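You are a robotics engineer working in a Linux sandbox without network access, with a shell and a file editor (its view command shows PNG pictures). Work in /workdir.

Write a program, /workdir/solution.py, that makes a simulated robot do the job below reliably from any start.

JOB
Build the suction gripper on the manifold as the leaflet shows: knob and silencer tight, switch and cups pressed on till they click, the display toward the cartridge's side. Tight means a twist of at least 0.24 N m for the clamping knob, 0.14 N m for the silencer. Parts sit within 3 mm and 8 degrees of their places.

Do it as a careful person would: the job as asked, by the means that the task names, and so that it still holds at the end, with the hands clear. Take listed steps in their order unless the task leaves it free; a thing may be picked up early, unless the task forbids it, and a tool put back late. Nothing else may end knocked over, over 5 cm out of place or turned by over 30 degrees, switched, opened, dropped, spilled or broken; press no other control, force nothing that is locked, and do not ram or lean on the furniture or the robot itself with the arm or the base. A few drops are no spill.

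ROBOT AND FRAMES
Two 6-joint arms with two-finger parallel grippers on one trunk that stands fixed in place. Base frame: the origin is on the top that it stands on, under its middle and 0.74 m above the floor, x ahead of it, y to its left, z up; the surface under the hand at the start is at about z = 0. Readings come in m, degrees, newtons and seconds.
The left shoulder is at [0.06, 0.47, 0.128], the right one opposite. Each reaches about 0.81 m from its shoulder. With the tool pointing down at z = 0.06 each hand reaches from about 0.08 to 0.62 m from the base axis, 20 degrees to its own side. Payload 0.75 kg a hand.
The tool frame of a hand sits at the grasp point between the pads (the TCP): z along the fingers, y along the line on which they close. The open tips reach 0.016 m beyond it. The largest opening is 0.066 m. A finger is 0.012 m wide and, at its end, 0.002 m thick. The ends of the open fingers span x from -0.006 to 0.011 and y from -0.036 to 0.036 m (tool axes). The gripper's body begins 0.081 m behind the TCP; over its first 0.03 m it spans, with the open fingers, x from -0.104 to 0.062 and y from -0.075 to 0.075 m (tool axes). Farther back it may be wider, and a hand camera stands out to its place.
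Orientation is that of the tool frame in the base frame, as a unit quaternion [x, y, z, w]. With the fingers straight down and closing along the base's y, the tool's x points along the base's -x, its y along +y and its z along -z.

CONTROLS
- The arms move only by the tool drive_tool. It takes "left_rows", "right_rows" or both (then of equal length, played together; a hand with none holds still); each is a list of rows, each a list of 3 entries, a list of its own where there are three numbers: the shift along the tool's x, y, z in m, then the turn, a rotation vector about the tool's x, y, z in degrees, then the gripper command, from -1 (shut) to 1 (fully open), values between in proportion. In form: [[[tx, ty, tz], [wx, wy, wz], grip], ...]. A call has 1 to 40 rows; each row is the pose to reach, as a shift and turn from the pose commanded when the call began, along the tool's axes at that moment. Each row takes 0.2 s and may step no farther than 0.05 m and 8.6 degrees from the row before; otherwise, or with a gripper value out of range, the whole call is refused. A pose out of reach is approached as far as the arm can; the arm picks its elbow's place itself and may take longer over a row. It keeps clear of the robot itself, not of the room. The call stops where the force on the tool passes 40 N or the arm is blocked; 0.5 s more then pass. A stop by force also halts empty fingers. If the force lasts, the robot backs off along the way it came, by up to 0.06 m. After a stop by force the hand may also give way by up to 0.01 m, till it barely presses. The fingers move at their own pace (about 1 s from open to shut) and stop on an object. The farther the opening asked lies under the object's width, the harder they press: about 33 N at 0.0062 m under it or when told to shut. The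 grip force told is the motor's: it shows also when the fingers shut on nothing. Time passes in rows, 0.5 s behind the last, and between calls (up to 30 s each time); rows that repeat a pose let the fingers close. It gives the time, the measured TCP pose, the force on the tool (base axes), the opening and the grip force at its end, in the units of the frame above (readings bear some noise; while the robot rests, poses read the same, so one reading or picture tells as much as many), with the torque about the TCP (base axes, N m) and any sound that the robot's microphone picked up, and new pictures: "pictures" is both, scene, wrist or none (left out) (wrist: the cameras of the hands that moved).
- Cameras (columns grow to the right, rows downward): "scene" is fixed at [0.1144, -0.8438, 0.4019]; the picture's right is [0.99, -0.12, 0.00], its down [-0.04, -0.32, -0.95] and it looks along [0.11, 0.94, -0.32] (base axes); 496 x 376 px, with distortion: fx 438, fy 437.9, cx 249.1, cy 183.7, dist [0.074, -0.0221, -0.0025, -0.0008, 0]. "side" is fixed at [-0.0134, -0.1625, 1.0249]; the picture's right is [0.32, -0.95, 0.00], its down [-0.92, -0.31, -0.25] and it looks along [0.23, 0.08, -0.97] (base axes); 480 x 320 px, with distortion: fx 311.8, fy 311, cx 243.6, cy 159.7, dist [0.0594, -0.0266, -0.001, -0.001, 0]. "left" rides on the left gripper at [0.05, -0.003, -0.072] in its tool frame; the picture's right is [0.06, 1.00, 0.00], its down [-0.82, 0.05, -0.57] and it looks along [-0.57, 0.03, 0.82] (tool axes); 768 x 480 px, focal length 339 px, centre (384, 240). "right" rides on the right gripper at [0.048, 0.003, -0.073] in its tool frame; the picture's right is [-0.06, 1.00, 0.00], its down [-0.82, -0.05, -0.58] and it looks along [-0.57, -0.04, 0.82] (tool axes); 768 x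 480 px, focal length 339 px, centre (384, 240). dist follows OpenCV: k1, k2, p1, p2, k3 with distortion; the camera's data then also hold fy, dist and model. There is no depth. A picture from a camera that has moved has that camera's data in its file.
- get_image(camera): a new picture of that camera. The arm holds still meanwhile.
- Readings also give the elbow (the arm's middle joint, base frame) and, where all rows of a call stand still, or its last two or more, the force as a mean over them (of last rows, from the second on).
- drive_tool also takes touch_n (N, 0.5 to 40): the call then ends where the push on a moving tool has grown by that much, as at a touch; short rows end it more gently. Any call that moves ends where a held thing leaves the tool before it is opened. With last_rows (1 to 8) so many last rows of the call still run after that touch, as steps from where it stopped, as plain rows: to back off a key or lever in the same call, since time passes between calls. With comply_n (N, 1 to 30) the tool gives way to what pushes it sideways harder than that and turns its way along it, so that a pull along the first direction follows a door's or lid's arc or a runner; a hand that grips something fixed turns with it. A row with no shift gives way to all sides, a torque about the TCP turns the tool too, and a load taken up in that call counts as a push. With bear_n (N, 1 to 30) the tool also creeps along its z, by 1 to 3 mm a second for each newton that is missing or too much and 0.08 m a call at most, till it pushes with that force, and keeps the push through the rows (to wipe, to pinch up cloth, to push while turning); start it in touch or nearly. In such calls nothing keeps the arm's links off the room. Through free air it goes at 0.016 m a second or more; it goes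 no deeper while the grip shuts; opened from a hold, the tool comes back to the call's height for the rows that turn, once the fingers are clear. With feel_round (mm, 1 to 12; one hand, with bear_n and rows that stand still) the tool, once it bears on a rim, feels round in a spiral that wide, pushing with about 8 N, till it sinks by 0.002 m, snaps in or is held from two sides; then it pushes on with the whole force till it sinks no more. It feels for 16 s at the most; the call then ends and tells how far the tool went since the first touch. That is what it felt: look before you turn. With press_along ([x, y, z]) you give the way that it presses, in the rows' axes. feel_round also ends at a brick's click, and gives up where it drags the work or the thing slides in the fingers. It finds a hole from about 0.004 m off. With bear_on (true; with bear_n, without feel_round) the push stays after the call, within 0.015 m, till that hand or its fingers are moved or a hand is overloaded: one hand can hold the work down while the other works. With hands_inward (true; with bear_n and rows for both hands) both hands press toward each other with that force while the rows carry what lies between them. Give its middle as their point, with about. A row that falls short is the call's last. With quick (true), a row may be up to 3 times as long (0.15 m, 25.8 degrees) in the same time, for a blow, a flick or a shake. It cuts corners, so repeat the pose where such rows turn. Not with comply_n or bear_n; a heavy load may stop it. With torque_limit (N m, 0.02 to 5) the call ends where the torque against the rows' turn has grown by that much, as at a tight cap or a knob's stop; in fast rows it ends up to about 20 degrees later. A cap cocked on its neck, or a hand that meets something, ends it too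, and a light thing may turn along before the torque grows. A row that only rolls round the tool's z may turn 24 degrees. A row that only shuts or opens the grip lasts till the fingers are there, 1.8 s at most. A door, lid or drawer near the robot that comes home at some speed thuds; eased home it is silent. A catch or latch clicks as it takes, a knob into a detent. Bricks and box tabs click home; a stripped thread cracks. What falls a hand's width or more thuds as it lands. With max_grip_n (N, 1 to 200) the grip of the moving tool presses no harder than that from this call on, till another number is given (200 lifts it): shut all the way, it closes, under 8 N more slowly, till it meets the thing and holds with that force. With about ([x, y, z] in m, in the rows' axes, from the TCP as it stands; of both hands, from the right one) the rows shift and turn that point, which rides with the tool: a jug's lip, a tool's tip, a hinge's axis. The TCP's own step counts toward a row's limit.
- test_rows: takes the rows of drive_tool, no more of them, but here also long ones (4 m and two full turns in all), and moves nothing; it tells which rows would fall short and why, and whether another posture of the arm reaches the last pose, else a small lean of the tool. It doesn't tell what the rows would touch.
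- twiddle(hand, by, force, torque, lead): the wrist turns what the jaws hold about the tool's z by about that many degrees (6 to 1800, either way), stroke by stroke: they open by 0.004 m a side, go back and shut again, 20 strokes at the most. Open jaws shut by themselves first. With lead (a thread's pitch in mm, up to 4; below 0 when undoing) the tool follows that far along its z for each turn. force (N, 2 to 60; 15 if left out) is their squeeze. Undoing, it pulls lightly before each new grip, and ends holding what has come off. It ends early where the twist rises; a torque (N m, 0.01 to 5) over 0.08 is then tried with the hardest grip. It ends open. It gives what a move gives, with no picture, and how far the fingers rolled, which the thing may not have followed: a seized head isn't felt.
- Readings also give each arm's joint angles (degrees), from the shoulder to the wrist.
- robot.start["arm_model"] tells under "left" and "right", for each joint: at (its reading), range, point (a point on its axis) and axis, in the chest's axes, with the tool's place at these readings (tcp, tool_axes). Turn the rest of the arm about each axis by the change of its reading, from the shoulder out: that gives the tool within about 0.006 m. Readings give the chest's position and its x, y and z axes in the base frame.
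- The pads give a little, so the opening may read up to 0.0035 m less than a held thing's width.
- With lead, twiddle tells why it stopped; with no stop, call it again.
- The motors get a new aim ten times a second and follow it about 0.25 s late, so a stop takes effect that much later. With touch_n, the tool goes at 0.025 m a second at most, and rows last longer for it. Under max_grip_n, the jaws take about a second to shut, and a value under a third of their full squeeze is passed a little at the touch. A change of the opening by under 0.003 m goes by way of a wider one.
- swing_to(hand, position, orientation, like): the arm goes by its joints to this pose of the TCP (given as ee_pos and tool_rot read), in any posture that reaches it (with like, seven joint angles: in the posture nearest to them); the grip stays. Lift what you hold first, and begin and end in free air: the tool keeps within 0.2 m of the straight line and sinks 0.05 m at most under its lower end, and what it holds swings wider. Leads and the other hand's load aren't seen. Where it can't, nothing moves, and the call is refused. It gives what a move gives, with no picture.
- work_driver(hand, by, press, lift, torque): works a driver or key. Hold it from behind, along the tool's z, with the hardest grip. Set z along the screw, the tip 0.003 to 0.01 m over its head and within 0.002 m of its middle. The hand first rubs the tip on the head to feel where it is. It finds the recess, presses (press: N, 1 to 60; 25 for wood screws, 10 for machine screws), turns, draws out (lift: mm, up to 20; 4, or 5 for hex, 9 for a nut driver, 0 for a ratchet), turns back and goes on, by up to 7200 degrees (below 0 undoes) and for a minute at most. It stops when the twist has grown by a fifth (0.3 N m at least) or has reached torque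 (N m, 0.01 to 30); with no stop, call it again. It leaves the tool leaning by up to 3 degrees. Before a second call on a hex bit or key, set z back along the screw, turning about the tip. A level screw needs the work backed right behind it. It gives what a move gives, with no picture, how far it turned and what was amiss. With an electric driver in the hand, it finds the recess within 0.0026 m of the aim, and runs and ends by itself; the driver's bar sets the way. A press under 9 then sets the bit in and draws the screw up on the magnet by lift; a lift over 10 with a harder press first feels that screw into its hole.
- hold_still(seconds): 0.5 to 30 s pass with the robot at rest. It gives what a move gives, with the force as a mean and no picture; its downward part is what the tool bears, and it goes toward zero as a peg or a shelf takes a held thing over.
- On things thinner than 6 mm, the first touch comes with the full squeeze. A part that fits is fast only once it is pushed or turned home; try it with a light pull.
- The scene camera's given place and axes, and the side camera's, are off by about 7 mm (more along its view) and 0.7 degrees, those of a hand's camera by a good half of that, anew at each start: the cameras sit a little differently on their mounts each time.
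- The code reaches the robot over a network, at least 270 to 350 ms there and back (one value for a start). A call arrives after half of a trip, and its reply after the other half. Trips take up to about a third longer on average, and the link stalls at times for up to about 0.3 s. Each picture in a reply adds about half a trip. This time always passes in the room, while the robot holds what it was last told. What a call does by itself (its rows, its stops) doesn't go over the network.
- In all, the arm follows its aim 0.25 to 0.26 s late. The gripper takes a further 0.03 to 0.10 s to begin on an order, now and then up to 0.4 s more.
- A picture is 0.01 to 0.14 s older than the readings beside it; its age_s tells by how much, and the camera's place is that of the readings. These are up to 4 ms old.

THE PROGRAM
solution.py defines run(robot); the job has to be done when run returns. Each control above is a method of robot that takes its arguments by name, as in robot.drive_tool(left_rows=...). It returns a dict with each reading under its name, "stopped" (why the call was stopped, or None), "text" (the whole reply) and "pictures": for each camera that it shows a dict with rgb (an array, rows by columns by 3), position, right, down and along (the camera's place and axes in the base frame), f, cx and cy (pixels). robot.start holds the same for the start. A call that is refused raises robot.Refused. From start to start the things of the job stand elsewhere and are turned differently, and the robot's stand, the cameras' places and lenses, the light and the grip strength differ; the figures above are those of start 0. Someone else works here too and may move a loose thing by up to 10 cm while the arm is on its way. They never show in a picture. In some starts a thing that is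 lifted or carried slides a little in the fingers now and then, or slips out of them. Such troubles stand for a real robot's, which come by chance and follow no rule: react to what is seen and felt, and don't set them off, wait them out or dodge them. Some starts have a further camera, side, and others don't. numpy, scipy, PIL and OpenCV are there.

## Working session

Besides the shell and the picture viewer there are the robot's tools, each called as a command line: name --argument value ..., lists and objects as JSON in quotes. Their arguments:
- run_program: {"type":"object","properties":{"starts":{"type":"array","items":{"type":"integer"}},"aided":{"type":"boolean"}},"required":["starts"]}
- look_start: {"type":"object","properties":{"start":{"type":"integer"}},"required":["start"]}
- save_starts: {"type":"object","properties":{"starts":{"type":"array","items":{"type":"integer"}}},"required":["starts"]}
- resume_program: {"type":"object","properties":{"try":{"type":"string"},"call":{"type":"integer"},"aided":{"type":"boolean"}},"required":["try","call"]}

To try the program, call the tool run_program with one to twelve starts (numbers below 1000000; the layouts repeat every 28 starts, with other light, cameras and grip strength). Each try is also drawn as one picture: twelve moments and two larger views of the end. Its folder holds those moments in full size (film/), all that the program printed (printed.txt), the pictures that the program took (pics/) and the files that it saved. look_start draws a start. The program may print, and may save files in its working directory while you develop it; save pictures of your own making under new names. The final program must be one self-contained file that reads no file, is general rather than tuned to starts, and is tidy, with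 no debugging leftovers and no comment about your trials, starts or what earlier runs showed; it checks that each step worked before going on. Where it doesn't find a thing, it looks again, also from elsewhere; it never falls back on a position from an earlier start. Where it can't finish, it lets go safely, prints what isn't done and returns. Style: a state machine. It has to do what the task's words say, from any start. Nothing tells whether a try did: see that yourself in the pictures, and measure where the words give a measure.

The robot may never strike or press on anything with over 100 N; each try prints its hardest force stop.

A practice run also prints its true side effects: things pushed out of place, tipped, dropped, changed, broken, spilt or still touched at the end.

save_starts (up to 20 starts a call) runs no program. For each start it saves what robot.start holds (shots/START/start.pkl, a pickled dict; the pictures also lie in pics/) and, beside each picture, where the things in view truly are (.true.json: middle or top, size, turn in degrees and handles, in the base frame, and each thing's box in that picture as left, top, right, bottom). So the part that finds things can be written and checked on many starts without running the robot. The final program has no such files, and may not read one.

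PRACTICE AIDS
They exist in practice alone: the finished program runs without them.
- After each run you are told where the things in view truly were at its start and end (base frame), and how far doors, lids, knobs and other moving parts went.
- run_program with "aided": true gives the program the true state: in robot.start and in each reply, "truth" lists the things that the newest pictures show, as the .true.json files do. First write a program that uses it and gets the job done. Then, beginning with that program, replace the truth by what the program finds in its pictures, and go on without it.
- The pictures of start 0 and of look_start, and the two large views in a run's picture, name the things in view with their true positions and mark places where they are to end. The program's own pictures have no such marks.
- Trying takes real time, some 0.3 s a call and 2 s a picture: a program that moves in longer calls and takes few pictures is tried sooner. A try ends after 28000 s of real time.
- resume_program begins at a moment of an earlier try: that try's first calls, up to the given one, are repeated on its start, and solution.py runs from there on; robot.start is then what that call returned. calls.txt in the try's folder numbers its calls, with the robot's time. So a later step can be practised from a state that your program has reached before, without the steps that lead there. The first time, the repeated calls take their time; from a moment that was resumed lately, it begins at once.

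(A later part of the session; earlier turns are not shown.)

```bash
cd /workdir && cat src/p4_view.py
```

```text
# ---------------------------------------------------------------- pictures


class View:
    """A picture from a hand's camera, placed by that arm's calibration."""

    def __init__(self, arm, picture):
        self.arm, self.rgb = arm, np.ascontiguousarray(picture["rgb"])
        self.joints, self.opening, self.time = arm.joints.copy(), arm.opening, arm.time
        self.focal = picture["f"]
        self.centre = np.array([picture["cx"], picture["cy"]]) - 0.5
        axes = np.array([picture[key] for key in ("right", "down", "along")]).T
        self.read_camera = shift(*np.array(picture["position"]) * 1000)
        self.read_camera[:3, :3] = Rotation.from_matrix(axes).as_matrix()
        if arm.mount is None:
            arm.mount = inverse(arm.read_pose) @ self.read_camera
        self.smooth = cv2.GaussianBlur(self.rgb, (0, 0), 0.6)
        self.place()

    def place(self):
        """Works out the camera's and the fingers' poses from the present calibration."""
        kinematics = self.arm.kinematics
        nominal = kinematics.correction(self.joints) @ self.read_camera
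        self.camera = nominal @ from_twist(kinematics.calibration[10:])
        self.eye = self.camera[:3, 3]
        self.tool = nominal @ inverse(self.arm.mount)
        self.fingers = [(shape, self.tool @ shift(y=sign * self.opening / 2))
                        for sign, shape in FINGERS.items()]
        self.clear = self.outline(self.fingers, 5) == 0

    def outline(self, things, border=0):
        """A mask of the pixels that some shapes at their poses cover."""
        mask = np.zeros(self.rgb.shape[:2], np.uint8)
        for shape, pose in things:
            for piece in shape.pieces:
                hull = cv2.convexHull(self.project(apply(pose, piece.corners)).round().astype(np.int32))
                cv2.fillConvexPoly(mask, hull, 1)
        return cv2.dilate(mask, np.ones((2 * border + 1,) * 2, np.uint8))

    def project(self, points):
        local = (points - self.eye) @ self.camera[:3, :3]
        return local[..., :2] / np.maximum(local[..., 2:], 4.0) * self.focal + self.centre

    def on_level(self, pixels, height):
        """Where the rays through pixels meet a level plane."""
        flat = (np.asarray(pixels, float) - self.centre) / self.focal
        rays = flat @ self.camera[:3, :2].T + self.camera[:3, 2]
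        return self.eye + rays * (height - self.eye[2]) / np.minimum(rays[..., 2:], -0.02)

    def in_frame(self, pixels, border=3):
        size = np.array(self.rgb.shape[1::-1])
        return np.all((pixels >= border) & (pixels < size - 1 - border), -1)

    def sees(self, points, others=(), margin=1.0):
        """Which points are in the picture and hidden neither by a finger nor by other things."""
        seen = self.in_frame(self.project(points))
        for shape, pose in [*self.fingers, *others]:
            back = inverse(pose)
            seen &= ~shape.hides(apply(back, self.eye), apply(back, points), margin)
        return seen

    def sample(self, image, points, interpolation=cv2.INTER_LINEAR, outside=0):
        pixels = self.project(points).astype(np.float32)
        return cv2.remap(image, pixels, None, interpolation, borderValue=outside)

    def find_edges(self, edges, reach):
        """For each model edge the nearest strong step across it: pixel, normal and weight."""
        pixels = self.project(edges[:, :3])
        along = unit(self.project(edges[:, :3] + 0.1 * edges[:, 3:6]) - pixels)
        normals = np.c_[-along[:, 1], along[:, 0]]
        offsets = np.arange(-reach - 1, reach + 1.01, 0.5)
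        line = pixels[:, None] + normals[:, None] * offsets[:, None]
        profile = np.mean([cv2.remap(self.smooth, (line + along[:, None] * side).astype(np.float32),
                                     None, cv2.INTER_LINEAR, borderMode=cv2.BORDER_REPLICATE)
                           for side in (-1.5, -0.5, 0.5, 1.5)], 0)
        step = profile[:, 2:] - profile[:, :-2]
        size = np.where(edges[:, 6:] * step.sum(2) < 0, 0, length(step))
        before, here, after = size[:, :-2], size[:, 1:-1], size[:, 2:]
        nearness = np.exp(-0.5 * (offsets[2:-2] / reach) ** 2)
        score = np.where((here >= after) & (here > before), np.sqrt(here) * nearness, 0)
        best = np.arange(len(edges)), score.argmax(1)
        curve = np.minimum(before[best] - 2 * here[best] + after[best], -1e-6)
        found = offsets[2:-2][best[1]] + np.clip((before[best] - after[best]) / curve / 4, -1, 1)
        weights = np.clip((here[best] - 2.5) / 8, 0, 1) * (score[best] > 0)
        return pixels + normals * found[:, None], normals, weights


class Fit:
    """Fits a shape's pose to the edges in some views.

    The pose may vary along and about the axes of a frame; spread tells by about how much.
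    Quality is the share of the visible model edges that were found where they belong.
    """

    NOISE = 0.8

    def __init__(self, views, shape, pose, frame, spread, others=(), reaches=(6, 4, 3, 2.5)):
        self.pose, self.quality, self.count = pose, 0.0, 0
        self.twist, self.information = np.zeros(6), np.zeros((6, 6))
        self.frame, self.rest = frame, inverse(frame) @ pose
        self.stiffness = np.diag(1 / np.square(spread))
        for reach in reaches:
            matches = [self.match(view, shape, others, reach) for view in views]
            matches = [match for match in matches if match]
            self.count = sum(len(match[1]) for match in matches)
            if self.count < 8:
                self.quality = 0.0
                break
            for _ in range(3):
                self.improve(matches, max(0.7, reach / 3))

    def match(self, view, shape, others, reach):
        local = shape.edges_from(apply(inverse(self.pose), view.eye))
        edges = moved_edges(self.pose, local)
        seen = view.sees(edges[:, :3], others)
        return seen.any() and (view, local[seen, :3], *view.find_edges(edges[seen], reach))

    def improve(self, matches, tolerance):
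        rows, misses, weights = [], [], []
        pivot, axes = apply(self.frame, self.twist[:3]), self.frame[:3, :3]
        for view, local, found, normals, weight in matches:
            points = apply(self.pose, local)
            pixels = view.project(points)
            depth = (points - view.eye) @ view.camera[:3, 2:3]
            slope = np.c_[normals * view.focal, -np.sum(normals * (pixels - view.centre), 1)]
            slope = slope @ view.camera[:3, :3].T / depth
            rows.append(np.c_[slope @ axes, np.radians(np.cross(points - pivot, slope) @ axes)])
            misses.append(np.sum((pixels - found) * normals, 1))
            weights.append(weight)
        rows, misses, weights = map(np.concatenate, (rows, misses, weights))
        self.quality = float(np.mean(weights * (np.abs(misses) < 1)))
        weights = weights / (1 + (misses / tolerance) ** 2) ** 2 / self.NOISE ** 2
        self.information = rows.T @ (rows * weights[:, None])
        self.twist -= np.linalg.solve(self.information + self.stiffness,
                                      rows.T @ (weights * misses) + self.stiffness @ self.twist)
        self.pose = self.frame @ from_twist(self.twist) @ self.rest

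    def whitening(self, floor):
        """The matrix that scales a miss of the pose by how well the pictures fix it."""
        covariance = inverse(self.information + 1e-4 * np.eye(6)) + np.diag(np.square(floor))
        return np.linalg.cholesky(inverse(covariance)).T


def fit_fingers(view):
    """Fits the outline of both fingers, which tells where the camera sits on the hand."""
    lines = [((8, 0.1, 16.2), (-1.6, 0, 16), 1.2), ((-1.6, 0, 16), (-18, 4.5, -29.8), 2.5),
             ((14.95, 16.75, -18.3), (8, 1.85, 16.2), 2.0)]
    edges = []
    for sign, (*ends, step) in itertools.product((1, -1), lines):
        ends = (np.array(ends) + Y_AXIS * view.opening / 2) * (1, sign, 1)
        edges.append(line_edges(*ends[::sign], step, sense=1))
    view.fingers = []
    fit = Fit([view], Shape([box((0, 1), (0, 1), (90, 91))], edges), view.tool, view.tool,
              (4, 4, 4, 0.4, 0.4, 0.4), reaches=(30, 30, 20, 10, 5, 3, 2))
    view.place()
    return fit


def spot_manifold(view):
    """Looks for two black ports with the bright boss between them; gives a Fit or None."""
    cell = 2.0
    ground = (60, -400, TOP) + np.dstack([*np.mgrid[:290, :400] * cell, np.zeros((290, 400))])
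    grey = np.log(view.sample(view.smooth, ground).mean(2, np.float32) + 25)
    clear = view.sample(view.clear.astype(np.uint8), ground, cv2.INTER_NEAREST)
    grey = cv2.GaussianBlur(grey, (0, 0), 1.2)
    holes = cv2.morphologyEx(grey, cv2.MORPH_BLACKHAT, disc(5)) * clear
    brightest = cv2.dilate(cv2.blur(grey, (3, 3)), disc(4))
    plain = np.array(list(itertools.product((-58, -38, -24, 24, 38, 58), (-20, 20)))) / (2 * PORT)
    guesses = []
    for a, b in itertools.combinations(peaks(cv2.blur(holes, (3, 3)), 0.12, 4)[:200], 2):
        span, middle = b - a, (a + b) // 2
        scale = 2 * PORT / cell / np.hypot(*span)
        if 0.8 < scale < 1.25:
            cells = (middle + plain @ [span, (-span[1], span[0])]).astype(int)
            face = grey[tuple(np.clip(cells, 0, np.array(grey.shape) - 1).T)]
            level = np.median(face)
            contrast = min(level - max(grey[tuple(a)], grey[tuple(b)]),
                           brightest[tuple(middle)] - level)
            top = view.eye + (ground[tuple(middle)] - view.eye) * scale
            guesses.append((contrast / (np.median(np.abs(face - level)) + 0.05),
                            shift(*top - Z_AXIS * TOP) @ turn(z=wrap(bearing(span) - 90, 180))))
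    fits = [fit_manifold(view, pose, reaches=(8, 8, 6, 4, 3, 2.5))
            for _, pose in sorted(guesses, key=lambda guess: -guess[0])[:4]]
    fits = [fit for fit in fits if fit.quality > 0.62 and fit.count > 130 and fit.pose[2, 2] > 0.97]
    return max(fits, key=lambda fit: fit.quality, default=None)


def disc(radius):
    return cv2.getStructuringElement(cv2.MORPH_ELLIPSE, (2 * radius + 1,) * 2)


def peaks(scores, least, spacing):
    """The cells of the local maxima, the highest first."""
    cells = np.argwhere((scores >= cv2.dilate(scores, disc(spacing))) & (scores > least))
    return cells[np.argsort(-scores[tuple(cells.T)])]


def fit_manifold(view, pose, others=(), reaches=(10, 6, 4, 3, 2.5)):
    return Fit([view], MANIFOLD, pose, pose @ shift(z=TOP), (20, 20, 20, 5, 5, 5), others, reaches)


class Calibration:
    """Finds the manifold's place and both arms' calibrations from all sightings together."""

    def __init__(self, arms):
        self.arms, self.place = arms, None
        self.sightings, self.mounts = [], {}

    @property
    def manifold(self):
        return shift(*self.place[:2]) @ turn(z=self.place[2])

    def add_fingers(self, view, fit):
        seen = inverse(view.camera) @ fit.pose
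        self.mounts[view.arm] = seen, fit.whitening((0.2, 0.1, 0.2, 0.1, 0.1, 0.1))

    def add_manifold(self, view, fit):
        if self.place is None:
            self.place = np.r_[fit.pose[:2, 3], bearing(fit.pose[:3, 0])]
        seen = inverse(view.camera) @ fit.pose @ shift(z=TOP)
        whitening = fit.whitening((0.3, 0.3, 0.3, 0.1, 0.1, 0.1))
        self.sightings.append((view.arm, view.joints, view.read_camera, seen, whitening))

    def columns(self, arm):
        first = 3 + 16 * self.arms.index(arm)
        return slice(first, first + 16)

    def equations(self):
        """Yields, for each sighting, its scaled miss and how that changes with the unknowns."""
        def effect(frame, points, axes):
            moves = np.radians(np.cross(axes, frame[:3, 3] - points))
            return np.c_[moves @ frame[:3, :3], axes @ frame[:3, :3]].T

        def mount_effect(frame, camera):
            slides = np.r_[frame[:3, :3].T @ camera[:3, :3], np.zeros((3, 3))]
            return np.c_[slides, effect(frame, camera[:3, 3], camera[:3, :3].T)]

        for arm, (seen, whitening) in self.mounts.items():
            camera = arm.mount @ from_twist(arm.kinematics.calibration[10:])
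            rows = np.zeros((6, 35))
            rows[:, self.columns(arm)][:, 10:] = mount_effect(np.eye(4), camera)
            yield whitening @ to_twist(camera @ seen), whitening @ rows
        for arm, joints, read_camera, seen, whitening in self.sightings:
            kinematics, top = arm.kinematics, self.manifold @ shift(z=TOP)
            camera = (kinematics.correction(joints) @ read_camera
                      @ from_twist(kinematics.calibration[10:]))
            by_joint = effect(top, *kinematics.chain(joints + kinematics.error(joints))[:2])
            rows = np.zeros((6, 35))
            rows[:2, :2], rows[5, 2] = -top[:2, :2].T, -1
            rows[:, self.columns(arm)] = np.c_[
                by_joint, (by_joint * kinematics.gravity(joints))[:, 1:5],
                mount_effect(top, camera)]
            yield whitening @ to_twist(inverse(top) @ camera @ seen), whitening @ rows

    def solve(self):
        stiffness = np.r_[[1e-6] * 3, np.tile(Kinematics.SPREAD ** -2.0, 2)]
        for tolerance in (1000, 30, 8, 4, 4):
            offsets = [arm.kinematics.calibration - Kinematics.EXPECTED for arm in self.arms]
            normal, slope = np.diag(stiffness), stiffness * np.concatenate([np.zeros(3), *offsets])
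            for miss, rows in self.equations():
                weight = 1 / (1 + (length(miss) / tolerance) ** 2)
                normal += weight * rows.T @ rows
                slope += weight * rows.T @ miss
            step = np.linalg.solve(normal, -slope)
            if self.place is not None:
                self.place += step[:3]
            for arm in self.arms:
                arm.kinematics.calibration += step[self.columns(arm)]
```

```bash
cd /workdir && cat src/p5_arm.py src/p6_scene.py
```

```text
# ---------------------------------------------------------------- arm motion


class Setback(Exception):
    """A step did not work out."""


class Arm:
    """Drives one arm. The true pose comes from the readings; commands allow for soft joints.

    A joint sags under its load and sticks within a band of friction. For each joint, pull
    tells where in that band its command lies, from -1 to 1.
    """

    SOFTNESS = np.array([0.14, 0.155, 0.12, 0.6, 0.55, 0.6])

    def __init__(self, robot, side):
        self.robot, self.side = robot, side
        shoulder = np.add(robot.start["arm_model"][side]["point"][1], robot.start["chest position"])
        self.kinematics = Kinematics(side, np.round(shoulder * 1000))
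        self.mount, self.heard = None, ""
        self.read(robot.start)
        self.gap = self.opening
        self.guess_command()

    def read(self, reply):
        side = self.side
        self.time = reply["time"]
        self.heard += reply["text"]
        self.read_pose = shift(*np.array(reply[side + "_ee_pos"]) * 1000)
        self.read_pose[:3, :3] = Rotation.from_quat(reply[side + "_tool_rot"]).as_matrix()
        self.opening = reply[side + "_opening"] * 1000
        self.force = np.array(reply[side + "_wrist_force"])
        joints = np.delete(reply[side + "_joint angles"], 2)
        rows = self.kinematics.levers(joints, np.zeros(3))
        miss = self.read_pose[:3, 3] - self.kinematics.forward(joints)[:3, 3]
        self.joints = joints + np.linalg.solve(rows @ rows.T + 10 * np.eye(6), rows @ miss)
        self.pose = self.kinematics.correction(self.joints) @ self.read_pose

    def friction(self, joints):
        """Each joint's sag, and half the width of its band of friction."""
        load = self.kinematics.gravity(joints)
        return self.SOFTNESS * load, np.array([0.15, 0.15, 0.1, 0.17, 0.24, 0.2]) + 0.092 * abs(load)

    def drive(self, commands, **options):
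        """Sends commands, given as joint angles, as the rows of one call."""
        rows, back = [], inverse(self.kinematics.forward(self.command))
        for command in commands:
            twist = to_twist(back @ self.kinematics.forward(command))
            rows.append([(twist[:3] / 1000).tolist(), twist[3:].tolist(),
                         float(np.clip(2 * self.gap / OPEN - 1, -1, 1))])
        reply = self.robot.drive_tool(**{self.side + "_rows": rows}, **options)
        self.read(reply)
        for command in commands:
            band = self.friction(command)[1]
            self.pull = np.clip(self.pull + wrap(command - self.command) / band, -1, 1)
            self.command = command
        note('drive', side=self.side, command=self.command, known=self.command_known, pose=self.pose, joints=self.joints, pull=self.pull)  #dbg
        if reply["stopped"] or "out of reach" in reply["text"]:
            self.guess_command()
            raise Setback(f"the {self.side} arm stopped short")
        return reply

    def guess_command(self):
        """After the robot has changed its aim by itself, takes it to be where the tool is."""
        self.command = self.kinematics.solve(self.read_pose) - self.friction(self.joints)[0]
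        self.pull, self.command_known = np.zeros(6), False

    def set_command(self):
        """In free air, gives the arm an absolute aim, from which later rows count."""
        command = self.commands_for([self.kinematics.within_reach(self.pose)])[0]
        pose = self.kinematics.forward(command)
        self.read(self.robot.swing_to(
            hand=self.side, position=(pose[:3, 3] / 1000).tolist(),
            orientation=Rotation.from_matrix(pose[:3, :3]).as_quat().tolist(),
            like=np.insert(self.joints, 2, 0).tolist()))
        self.command, self.command_known = command, True

    def commands_for(self, poses):
        """The commands that make the tool truly pass through the given poses."""
        last, pull, commands = self.joints, self.pull, []
        for pose in poses:
            joints = self.kinematics.readings_for(pose)
            sag, band = self.friction(joints)
            pull = np.clip(pull + (joints - last) / 0.08, -1, 1)
            commands.append(joints - sag + pull * band)
            last = joints
        return commands

    def follow(self, poses, pace=40.0):
        """Moves the tool through true poses, by at most pace mm a row, easing in and out."""
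        keys = [self.kinematics.forward(key) for key in [self.command, *self.commands_for(poses)]]
        steps = [to_twist(inverse(a) @ b) for a, b in zip(keys, keys[1:])]
        spans = [max(length(step[:3]) / pace, length(step[3:]) / 8, 1e-6) for step in steps]
        marks = np.r_[0, np.cumsum(spans)]
        speeds = np.r_[0.5, np.ones(int(marks[-1])), 0.4, 0.1]
        rows = []
        for mark in np.cumsum(speeds) / speeds.sum() * marks[-1]:
            index = min(np.searchsorted(marks, mark) - 1, len(steps) - 1)
            share = (mark - marks[index]) / spans[index]
            rows.append(self.kinematics.solve(keys[index] @ from_twist(steps[index] * share)))
        for first in range(0, len(rows), 21):
            self.drive(rows[first:first + 21])

    def line(self, start, end):
        """Poses along a straight line, with the tool set as at its end wherever the arm can."""
        count = int(length(end[:3, 3] - start) / 15) + 1
        offsets = np.linspace(start - end[:3, 3], 0, count + 1)[1:]
        return [self.kinematics.within_reach(shift(*offset) @ end) for offset in offsets]

    def glide(self, pose, pace=15.0):
        self.follow(self.line(self.pose[:3, 3], pose), pace)

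    def travel(self, pose):
        """Goes up, across at a height that clears everything, and down to the pose."""
        def raised(low):
            return shift(z=max(0, CLEAR - low[2, 3])) @ low

        way = self.line(self.pose[:3, 3], raised(self.pose))
        if not self.command_known:
            self.follow(way, 25)
            self.set_command()
            way = [self.kinematics.within_reach(self.pose)]
        way += self.kinematics.sweep(way[-1], self.kinematics.within_reach(raised(pose)), 1)
        self.follow(way + self.line(way[-1][:3, 3], pose))

    def step_for(self, move, point, least=0.0):
        """The change of the three big joints' commands that moves a point of the tool."""
        levers = self.kinematics.levers(self.joints, point)[:3]
        step = np.linalg.solve(levers.T, move)
        step = np.r_[np.where(abs(step) * length(levers) > least, step, 0), 0, 0, 0]
        slack = (np.sign(step) - self.pull) * self.friction(self.joints)[1] * (step != 0)
        return step, slack

    def steer(self, point, target, tolerance, tries=7):
        """Brings a point of the tool to a target, within a tolerance along each base axis."""
        tolerance = np.array(tolerance, float)
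        for _ in range(tries):
            miss = target - apply(self.pose, point)
            say('  steer', miss, self.pull[:3])  #dbg
            if length(miss / tolerance) < 1:
                break
            levers = self.kinematics.levers(self.joints, point)[:3] / tolerance
            for joints in ([0], [2], [1], [0, 2], [0, 1], [1, 2], [0, 1, 2]):
                step = np.zeros(6)
                step[joints] = np.linalg.lstsq(levers[joints].T, miss / tolerance)[0]
                if length(miss / tolerance - step[:3] @ levers) < 0.65:
                    break
            slack = (np.sign(step) - self.pull) * self.friction(self.joints)[1] * (step != 0)
            before = self.joints
            self.drive([self.command + step + 0.75 * slack] * 2)
            moved = (self.joints - before) * np.sign(step) > 0.03
            self.pull[moved] = np.sign(step[moved])
        return target - apply(self.pose, point)

    def strain_for(self, force, point):
        """The change of the commands that makes a point of the tool push with a force."""
        torque = np.degrees(self.kinematics.levers(self.joints, point) @ force) / 1000
        return torque * (self.SOFTNESS + np.r_[0, self.kinematics.calibration[6:10], 0])

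    def ramp(self, change, rows):
        self.drive([self.command + change * share for share in np.linspace(0, 1, rows + 1)[1:]])

    def grip(self, gap, **options):
        self.gap = gap
        self.drive([self.command] * 2, **options)

    def look(self):
        return View(self, self.drive([self.command], pictures="wrist")["pictures"][self.side])
# ---------------------------------------------------------------- what stands where

CELL = 2.0
TABLE = (-160, -650, 0) + np.dstack([*np.mgrid[:430, :650] * CELL, np.zeros((430, 650))])


def table_cells(points):
    cells = ((points[..., :2] - TABLE[0, 0, :2]) / CELL + 0.5).astype(np.int32)
    return np.clip(cells, 0, np.array(TABLE.shape[:2], np.int32) - 1)


class Thing:
    """A part; seat is the number of the seat that it is mounted on, or None while it is loose."""

    def __init__(self, kind, pose):
        self.kind, self.pose, self.seat = kind, pose, None

    @property
    def middle(self):
        return apply(self.pose, self.kind.shape.middle)


class Scene:
    """What is known about the table."""

    def __init__(self, arms):
        self.calibration, self.things, self.views = Calibration(arms), [], []
        self.robot_solids = [(Shape([cone(0, 110, 52, 52), cone(0, 400, 30, 30)]), np.eye(4))]
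        for arm in arms:
            base = Shape([cone(0, 14, 115, 115), cone(0, 200, 70, 70)])
            self.robot_solids.append((base, shift(*arm.kinematics.shoulder[:2])))

    @property
    def manifold(self):
        return self.calibration.manifold

    def seat(self, kind, number):
        return self.manifold @ kind.seats[number]

    def mounted(self, kind, number):
        return next((t for t in self.things if t.kind is kind and t.seat == number), None)

    def loose(self, kind=None):
        return [t for t in self.things if t.seat is None and kind in (None, t.kind)]

    def open_seats(self):
        return [(kind, number) for kind in KINDS for number in range(len(kind.seats))
                if not self.mounted(kind, number)]

    def solids(self, *without):
        things = [(t.kind.shape, t.pose) for t in self.things if t not in without]
        return things + ([] if MANIFOLD in without else [(MANIFOLD, self.manifold)])

    def reserved(self):
        """The space that the rest of the build will take up, the cartridge's way in too."""
        solids = [(kind.shape, self.seat(kind, number)) for kind, number in self.open_seats()]
        if not self.mounted(CARTRIDGE, 0):
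            solids.append((Shape([box((-150, -32), (-32, 32), (0, 50))]), self.manifold))
        return solids

    def back(self):
        """The leaflet rises, sloping away, from behind everything else on the table."""
        return max(self.manifold[0, 3] + 125, *[t.middle[0] + 22 for t in self.things])

    def clutter(self):
        return TRUE_CLUTTER()

    def refit(self, thing, view, reaches=(14, 10, 6, 4, 3, 2)):
        upright = thing.pose[2, 2] > 0.9
        tilt = 0.4 if upright else 3
        spread = (6, 6, 1.5, tilt, tilt, 0.1 if upright and len(thing.kind.spins) > 4 else 8)
        return Fit([view], thing.kind.shape, thing.pose, shift(*thing.middle), spread,
                   self.solids(thing), reaches)
```

```bash
cd /workdir && cat src/p7_plan.py src/p8_job.py
```

```text
# ---------------------------------------------------------------- planning


class Terrain:
    """A map of how high things stand on the table, which rates the room round a hand."""

    MARGINS = ((1, 40.0), (3, 3.0), (6, 0.7))

    def __init__(self, scene, solids):
        self.heights = np.where(scene.clutter(), 17, -50).astype(np.float32)
        self.back = scene.back()
        for shape, pose in [*solids, *scene.robot_solids]:
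            for piece in shape.pieces:
                corners = apply(pose, piece.corners)
                hull = cv2.convexHull(np.ascontiguousarray(table_cells(corners)[:, ::-1]))
                inside = cv2.fillConvexPoly(np.zeros(self.heights.shape, np.uint8), hull, 1) > 0
                self.heights[inside] = np.maximum(self.heights[inside], corners[:, 2].max())
        self.grown = [cv2.dilate(self.heights, disc(cells)) + cells - 1 for cells, _ in self.MARGINS]

    def crowding(self, poses, points):
        """For each tool pose, a cost for how near the given points of the hand come to things."""
        points = np.einsum("nij,mj->nmi", poses[:, :3, :3], points) + poses[:, None, :3, 3]
        cells, heights = table_cells(points), points[..., 2]
        cost = sum(price * np.any(heights < grown[cells[..., 0], cells[..., 1]], 1)
                   for grown, (_, price) in zip(self.grown, self.MARGINS))
        overhang = np.max(points[..., 0] - 0.7 * heights, 1) - self.back
        return cost + np.maximum(overhang, 0) / 5

    def room(self):
        """For each cell the distance to the nearest thing."""
        free = (self.heights < 0).astype(np.uint8)
        return cv2.distanceTransform(free, cv2.DIST_L2, 5) * CELL


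def hand_points(gap):
    """Points on the fingers, and on the body and camera of a hand."""
    fingers = [(x, sign * (gap / 2 + y), z) for sign in (1, -1)
               for z, low, high, thick in np.linspace((16, -1.6, 8, 2), (-50, -27, 23, 30), 12)
               for x in np.linspace(low, high, 4) for y in (thick / 5, thick)]
    body = itertools.product(np.linspace(-104, 62, 11), np.linspace(-75, 75, 9), (-81, -111))
    camera = itertools.product((40, 55, 70), (-24, -8, 8, 24), (-60, -85))
    wrist = [heading(angle) * 55 - Z_AXIS * z for angle in range(0, 360, 45) for z in (150, 200)]
    return np.array(fingers), np.array([*body, *camera, *wrist])


class Stance:
    """A pose of a part, with the cost of holding it there for each arm and grasp."""

    PLAY = 14.0

    def __init__(self, kind, pose, arms, terrain, mounting=False):
        self.kind, self.pose = kind, pose
        tools = (pose @ kind.spins)[None] @ kind.grasps[:, None]
        fingers, body = hand_points(kind.widths.max() + self.PLAY)
        lowest = [(tools[..., 2, :3] @ points.T).min(-1) + tools[..., 2, 3]
                  for points in (fingers, body)]
        allowed = (lowest[0] > 1) & (lowest[1] > 10) & (tools[..., 2, 2] < -0.5)
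        if mounting:
            allowed &= np.isfinite(kind.mount_costs)[:, None]
        else:
            allowed &= abs(tools[..., 2, 1]) < 0.3
        tools, points = tools[allowed], np.r_[fingers, body]
        leeway = shift(*pose[:3, 2] * (kind.depth + 10 if mounting else 0) + Z_AXIS * 8)
        strains = np.array([self.strain(arm, tools, leeway @ tools, mounting) for arm in arms])
        reached = np.isfinite(strains).any(0)
        if reached.any():
            strains[:, reached] += terrain.crowding(tools[reached], points)
        costs = np.full((len(arms), *allowed.shape), np.inf)
        costs[:, allowed] = strains + (1 + tools[:, 2, 2]) * 2 + abs(tools[:, 2, 1]) * 3
        self.spin = costs.argmin(2)
        self.costs = costs.min(2) + kind.grasp_costs + (kind.mount_costs if mounting else 0)

    def strain(self, arm, tools, lifted, mounting):
        """How awkward the tool poses are for the arm. A screw may be driven a little aslant."""
        kinematics = arm.kinematics
        margins = np.minimum(kinematics.margin(tools), kinematics.margin(lifted))
        costs = np.where(margins > 0, np.maximum(0, 10 - margins) / 10, np.inf)
        if mounting and self.kind.torque:
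            slant = angle_between(kinematics.within_reach(tools[0])[:3, 2], tools[0, :3, 2])
            costs = np.minimum(costs, 2 + slant ** 2 / 4 if slant < 8 else np.inf)
        return costs + (kinematics.solve(tools)[:, 5] / (100 if mounting else 200)) ** 2

    def part_pose(self, arm, grasp):
        return self.pose @ self.kind.spins[self.spin[arm, grasp]]


class Move:
    """One pick and place: an arm takes a thing by a grasp to a goal, a seat or a free spot."""

    def __init__(self, thing, arms, start, end, seat=None):
        costs = start.costs + end.costs
        arm, grasp = np.unravel_index(costs.argmin(), costs.shape)
        self.thing, self.arm, self.seat, self.cost = thing, arms[arm], seat, costs.min()
        self.width = thing.kind.widths[grasp]
        self.spin = inverse(thing.pose) @ start.part_pose(arm, grasp)
        self.held = inverse(thing.kind.grasps[grasp])
        self.goal = end.part_pose(arm, grasp)
        self.info = thing.kind.pitches[grasp], grasp, start.costs[arm, grasp], end.costs[arm, grasp]  #dbg

    @property
    def grasp_pose(self):
        return self.thing.pose @ self.spin @ inverse(self.held)


class Planner:
    """Finds the next move that brings a part toward its seat, by way of the table if need be."""

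    DETOUR = 7.0

    def __init__(self, arms, scene):
        self.arms, self.scene = arms, scene

    def stance(self, thing, pose, solids, mounting=False):
        return Stance(thing.kind, pose, self.arms, Terrain(self.scene, solids), mounting)

    def next_move(self, thing, seat, may_mount=True):
        solids = self.scene.solids(thing)
        start = self.stance(thing, thing.pose, solids)
        end = self.stance(thing, self.scene.seat(thing.kind, seat), solids, True)
        best = Move(thing, self.arms, start, end, seat)
        if not may_mount or best.cost > self.DETOUR + start.costs.min() + end.costs.min():
            detour = self.detour(thing, start, end)
            best = best if may_mount and best.cost < detour.cost else detour
        if not np.isfinite(best.cost):
            raise Setback(f"no hand can bring the {thing.kind.name} to its place")
        return best

    def detour(self, thing, start, end):
        """The first move on the cheapest way over stops on free spots of the table."""
        kind = thing.kind
        terrain = Terrain(self.scene, self.scene.solids(thing) + self.scene.reserved())
        stops = [Stance(kind, shift(*spot) @ turn(z=yaw) @ rest, self.arms, terrain)
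                 for spot in self.free_spots(kind, terrain)
                 for rest in kind.rests if rest is kind.rests[0] or rest[2, 2] > thing.pose[2, 2] - 0.5
                 for yaw in ([0] if len(kind.spins) > 4 and abs(rest[2, 2]) > 0.9 else range(0, 360, 60))]
        if not stops:
            raise Setback(f"there is no free spot for the {kind.name}")
        costs = np.array([stop.costs.ravel() for stop in stops])
        links = np.array([(costs + row).min(1) for row in costs]) + self.DETOUR
        ahead = (costs + end.costs.ravel()).min(1)
        for _ in range(2):
            ahead = np.minimum(ahead, (links + ahead).min(1))
        totals = (costs + start.costs.ravel()).min(1) + self.DETOUR + ahead
        move = Move(thing, self.arms, start, stops[totals.argmin()])
        move.cost = totals.min()
        return move

    def free_spots(self, kind, terrain, count=5):
        room = terrain.room() - kind.shape.radius
        x, y = TABLE[..., 0], TABLE[..., 1]
        merit = np.minimum(room, 35) - abs(y) / 25 - abs(x - 220) / 25 + 100
        merit[(room < 8) | (x < 110) | (x > self.scene.back() - 70) | (abs(y) > 380)] = 0
        spots = []
        while len(spots) < count and merit.max() > 0:
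            spots.append(TABLE[np.unravel_index(merit.argmax(), merit.shape)])
            merit[length(TABLE - spots[-1]) < 90] = 0
        return spots

    def in_the_way(self, thing):
        """Whether a loose part blocks the build, or could hardly be picked beside it."""
        solids, reserved = self.scene.solids(thing), self.scene.reserved()
        cells = table_cells(apply(thing.pose, thing.kind.shape.corners))
        if (Terrain(self.scene, reserved).grown[-1][cells[:, 0], cells[:, 1]] > 40).any():
            return length(thing.middle - self.scene.manifold[:3, 3]) < 180
        return (length(thing.middle - self.scene.manifold[:3, 3]) < 220
                and self.stance(thing, thing.pose, solids + reserved).costs.min()
                > self.stance(thing, thing.pose, solids).costs.min() + 2.5)
# ---------------------------------------------------------------- the state machine


class Job:
    """Each state is a method that does one step, checks it, and returns the next state."""

    SURVEY = ((460, 50), (460, 20), (330, 10), (190, 30), (190, 85), (330, 95), (450, 75), (330, 52))
    ROUND_MANIFOLD = ((230, 0, 30), (200, -60, 10), (190, -120, 0), (210, -45, 35), (190, 0, 0),
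                      (210, 45, 35), (190, 60, 5), (190, 120, 0))

    def __init__(self, robot):
        self.robot = robot
        self.arms = [Arm(robot, side) for side in MIRROR]
        self.scene = Scene(self.arms)
        self.planner = Planner(self.arms, self.scene)
        self.active, self.move, self.setbacks = None, None, 0

    def run(self):
        state = self.survey
        while state:
            say('STATE', state.__name__, self.move and self.move.thing.kind.name)  #dbg
            try:
                state = state()
            except (Setback, self.robot.Refused) as setback:
                print(f"setback: {setback}")
                say('SETBACK', setback)  #dbg
                self.setbacks += 1
                state = self.recover if self.setbacks < 4 else None

    # -- looking round

    def use(self, arm):
        """Parks the other arm on its own side."""
        if self.active is not arm:
            other = self.arms[1 - self.arms.index(arm)]
            other.travel(self.overhead(other, 300, 0))
            self.active = arm

    def overhead(self, arm, radius, azimuth):
        kinematics = arm.kinematics
        x, y, _ = kinematics.shoulder + heading(kinematics.sign * azimuth) * radius
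        return kinematics.within_reach(tool_pose((x, y, 230), kinematics.sign * azimuth))

    def viewpoint(self, arm, target, distance, yaw, pitch, lowest=140):
        """A pose from which the camera sees the target clear of the fingers, or None."""
        kinematics = arm.kinematics
        azimuth = bearing(target - kinematics.shoulder)
        pose = tool_pose(target, azimuth + yaw, pitch) @ turn(y=-22) @ shift(z=-distance) @ turn(y=22)
        pose = pose @ shift(-48, 0, 73)
        for lean in range(0, 60, 2):
            leaned = turned_about(pose, target, -lean * heading(azimuth + 90))
            leaned[2, 3] = max(leaned[2, 3], lowest)
            if kinematics.margin(leaned) > 1 and leaned[2, 2] < -0.7:
                return leaned
        return None

    def survey(self):
        scene, calibration = self.scene, self.scene.calibration
        for arm in self.arms:
            self.use(arm)
            views = []
            for radius, azimuth in self.SURVEY:
                arm.travel(self.overhead(arm, radius, azimuth))
                views.append(arm.look())
                note('view', tag='survey')  #dbg
            scene.views += views
            fits = {view: fit_fingers(view) for view in views}
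            best = max(views, key=lambda view: fits[view].quality)
            calibration.add_fingers(best, fits[best])
            calibration.solve()
            for view in views:
                view.place()
                if fit := spot_manifold(view):
                    calibration.add_manifold(view, fit)
            calibration.solve()
            for distance, yaw, pitch in self.ROUND_MANIFOLD:
                pose = self.viewpoint(arm, apply(scene.manifold, Z_AXIS * TOP), distance, yaw, pitch)
                if pose is not None:
                    arm.travel(pose)
                    view = arm.look()
                    note('view', tag='calib')  #dbg
                    scene.views.append(view)
                    fit = fit_manifold(view, scene.manifold, reaches=(14, 10, 6, 4, 3, 2.5))
                    if fit.quality > 0.62 or (fit := spot_manifold(view)):
                        calibration.add_manifold(view, fit)
                        calibration.solve()
        for view in scene.views:
            view.place()
        note('cal', place=calibration.place, cal=[a.kinematics.calibration for a in self.arms], mount=[a.mount for a in self.arms])  #dbg
        TRUE_SEARCH(scene)
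        return self.choose

    def choose(self):
        scene = self.scene
        seats = scene.open_seats()
        if not seats:
            return self.finish
        kind, number = seats[0]
        for thing in scene.loose():
            if not scene.mounted(CROSS, 0) and thing.kind is not kind and self.planner.in_the_way(thing):
                self.move = self.planner.next_move(thing, 0, may_mount=False)
                break
        else:
            self.move = min((self.planner.next_move(thing, number) for thing in scene.loose(kind)), key=lambda move: move.cost)
        say('PLAN', self.move.thing.kind.name, self.move.arm.side, 'seat', self.move.seat, 'cost', self.move.cost, np.array(self.move.info), 'from', self.move.thing.middle, 'to', self.move.goal[:3, 3])  #dbg
        return self.reach

    def sight(self, view, **options):
        thing = self.move.thing
        fit = self.scene.refit(thing, view, **options)
        say('sight', fit.quality, fit.count, fit.twist)  #dbg
        note('view', tag='sight', things=[(thing.kind.name, fit.pose)])  #dbg
        if fit.quality < 0.4:
            raise Setback(f"the {thing.kind.name} is not where it was")
        thing.pose = fit.pose

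    def reach(self):
        move, arm = self.move, self.move.arm
        self.use(arm)
        arm.gap = OPEN
        arm.travel(shift(z=65) @ move.grasp_pose)
        self.sight(arm.look(), reaches=(24, 20, 14, 10, 6, 4, 3, 2))
        return self.grasp

    def grasp(self):
        move, arm, thing = self.move, self.move.arm, self.move.thing
        pinch = apply(move.held, thing.kind.pinch)
        arm.gap = move.width + Stance.PLAY
        top = apply(thing.pose, thing.kind.shape.corners)[:, 2].max()
        above = shift(z=top + 20 - move.grasp_pose[2, 3]) @ move.grasp_pose
        arm.glide(above)
        arm.steer(pinch, apply(above, pinch), (2, 2, 4))
        arm.glide(shift(z=3) @ move.grasp_pose, 10)
        self.sight(arm.look())
        arm.steer(pinch, apply(move.grasp_pose, pinch), (0.8, 0.8, 1.3))
        move.held = inverse(arm.pose) @ thing.pose @ move.spin
        move.held[1, 3] -= apply(move.held, thing.kind.pinch)[1]
        arm.grip(0)
        say('gripped', arm.opening, move.width)  #dbg
        self.find_held(arm.look())
        if abs(arm.opening - move.width) > 7:
            raise Setback(f"the fingers missed the {thing.kind.name}")
        return self.carry

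    def find_held(self, view):
        move, kind = self.move, self.move.thing.kind
        frame = view.tool @ shift(*apply(move.held, kind.pinch))
        fit = Fit([view], kind.shape, view.tool @ move.held, frame, (2, 0.7, 2, 1.5, 4, 1.5), reaches=(14, 10, 6, 4, 3, 2))
        say('held', fit.quality, fit.count, fit.twist, 'open', view.opening)  #dbg
        note('view', tag='held', things=[(kind.name, fit.pose)])  #dbg
        if fit.quality > 0.4:
            move.held = inverse(view.tool) @ fit.pose
        move.thing.pose = view.tool @ move.held

    def tool_at(self, height):
        move = self.move
        way = move.goal[:3, 2] if move.seat is not None else Z_AXIS
        return shift(*way * height) @ move.goal @ inverse(move.held)

    def carry(self):
        move, arm = self.move, self.move.arm
        arm.glide(shift(z=25) @ arm.pose, 10)
        arm.travel(self.tool_at(22 + (move.thing.kind.depth if move.seat is not None else 0)))
        if arm.opening < 4:
            raise Setback(f"the {move.thing.kind.name} slipped out of the fingers")
        return self.set_down if move.seat is None else self.align

    def set_down(self):
        move, arm, thing = self.move, self.move.arm, self.move.thing
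        self.find_held(arm.look())
        arm.glide(self.tool_at(5), 8)
        foot = move.held[:3, 3]
        arm.steer(foot, move.goal[:3, 3] - Z_AXIS * 0.7, (5, 5, 0.9), tries=3)
        thing.pose = shift(*(apply(arm.pose, foot) - move.goal[:3, 3])[:2]) @ move.goal
        return self.release

    def aim(self):
        move, scene, kind = self.move, self.scene, self.move.thing.kind
        view = move.arm.look()
        self.find_held(view)
        base = {KNOB: scene.mounted(CROSS, 0), PLUNGER: scene.mounted(CROSS, 0), CUP: scene.mounted(PLUNGER, move.seat)}.get(kind)
        shape, pose = (base.kind.shape, base.pose) if base else (MANIFOLD, scene.manifold)
        seat = pose @ (inverse(base.kind.seats[base.seat]) if base else np.eye(4)) @ kind.seats[move.seat]
        fit = Fit([view], shape, pose, shift(*apply(seat, Z_AXIS * kind.depth)), (2, 2, 1, 0.4, 0.4, 1), scene.solids(base or MANIFOLD), (10, 6, 4, 3, 2))
        say('base', fit.quality, fit.count, fit.twist)  #dbg
        note('view', tag='base', things=[(base.kind.name if base else 'manifold', fit.pose)])  #dbg
        if fit.quality > 0.4:
            seat = fit.pose @ inverse(pose) @ seat
        spin = bearing((inverse(seat) @ move.goal)[:3, 0])
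        move.goal = seat @ turn(z=spin if len(kind.spins) > 4 else 90 * round(spin / 90))

    def align(self):
        move, arm, kind = self.move, self.move.arm, self.move.thing.kind
        way = abs(move.goal[:3, 2])
        self.aim()
        arm.glide(self.tool_at(kind.depth + 8), 6)
        arm.steer(move.held[:3, 3], apply(move.goal, Z_AXIS * (kind.depth + 7)), 1.2 + 1.5 * way)
        self.aim()
        arm.steer(move.held[:3, 3], apply(move.goal, Z_AXIS * (kind.depth + 3)), 0.5 + way)
        self.report('aligned')  #dbg
        return self.insert

    def report(self, text):  #dbg
        say(text, to_twist(inverse(self.move.goal) @ self.move.arm.pose @ self.move.held), 'F', self.move.arm.force, 'open', self.move.arm.opening)  #dbg

    def height(self):
        """How far the held part is from its seat, along its way in."""
        return (inverse(self.move.goal) @ self.move.arm.pose @ self.move.held)[2, 3]

    def wiggle(self, force):
        move, arm = self.move, self.move.arm
        ways = heading(np.arange(10) * 45.0) @ move.goal[:3, :3].T
        arm.drive([arm.command + arm.strain_for(way * force, move.held[:3, 3]) for way in ways] + [arm.command])
        self.report('wiggled')  #dbg

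    def insert(self):
        move, arm, kind = self.move, self.move.arm, self.move.thing.kind
        foot, way = move.held[:3, 3], -move.goal[:3, 2]
        arm.heard = ""
        step, slack = arm.step_for(way * (self.height() - kind.depth + 6), foot, 0.4)
        arm.ramp(step + slack + arm.strain_for(way * 2, foot), 4)
        self.report('entered')  #dbg
        for force in (2.5, 4):
            if self.height() > kind.depth - 3.5:
                self.wiggle(force)
        if kind is CARTRIDGE:
            while self.height() > 4:
                before = self.height()
                offset = arm.command - arm.kinematics.readings_for(arm.pose)
                arm.ramp(arm.kinematics.readings_for(shift(*way * min(before, 12)) @ arm.pose) + offset - arm.command, 3)
                self.report('slid')  #dbg
                if self.height() > before - 2:
                    break
        elif not kind.torque:
            arm.ramp(arm.step_for(way * (kind.depth - 6), foot)[0], 2)
            self.report('down')  #dbg
        self.aim()
        self.report('seen')  #dbg
        return self.screw if kind.torque else self.press

    def press(self):
        move, arm, kind = self.move, self.move.arm, self.move.thing.kind
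        strain = arm.strain_for(-move.goal[:3, 2] * kind.force, move.held[:3, 3])
        for _ in range(3):
            arm.ramp(strain / 3, 2)
            self.report('pressed')  #dbg
        arm.ramp(-strain, 3)
        self.report('eased')  #dbg
        self.aim()
        self.report('seen')  #dbg
        return self.release

    def screw(self):
        move, arm, kind = self.move, self.move.arm, self.move.thing.kind
        for _ in range(3):
            reply = self.robot.twiddle(hand=arm.side, by=720, force=20, torque=kind.torque, lead=2.0)
            arm.read(reply)
            self.report('screwed')  #dbg
            if 'tight' in reply['text'] or 'twist' in reply['text']:
                break
        arm.guess_command()
        arm.gap = arm.opening
        return self.release

    def release(self):
        move, arm, thing = self.move, self.move.arm, self.move.thing
        arm.grip(move.width + Stance.PLAY)
        self.report('let go')  #dbg
        arm.glide(shift(z=60) @ arm.pose)
        if move.seat is not None:
            thing.seat, thing.pose = move.seat, shift(*move.goal[:3, 3]) @ shift(*-self.scene.seat(thing.kind, move.seat)[:3, 3]) @ self.scene.seat(thing.kind, move.seat)
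        return self.check

    def check(self):
        move, arm, thing = self.move, self.move.arm, self.move.thing
        arm.grip(OPEN)
        view = arm.look()
        TRUE_REPORT(self.scene, thing)
        self.sight(view)
        return self.choose

    def recover(self):
        arm = self.active
        arm.grip(min(OPEN, arm.opening + 14))
        arm.travel(self.overhead(arm, 400, 50))
        arm.look()
        TRUE_SEARCH(self.scene)
        return self.choose

    def finish(self):
        arm = self.active
        for yaw in (-50, 0, 50):
            pose = self.viewpoint(arm, apply(self.scene.manifold, Z_AXIS * 80), 260, yaw, 30, 190)
            if pose is not None:
                arm.travel(pose)
                arm.look()
                note('view', tag='final')  #dbg
        arm.travel(self.overhead(arm, 300, 0))


def run(robot):
    Job(robot).run()
```

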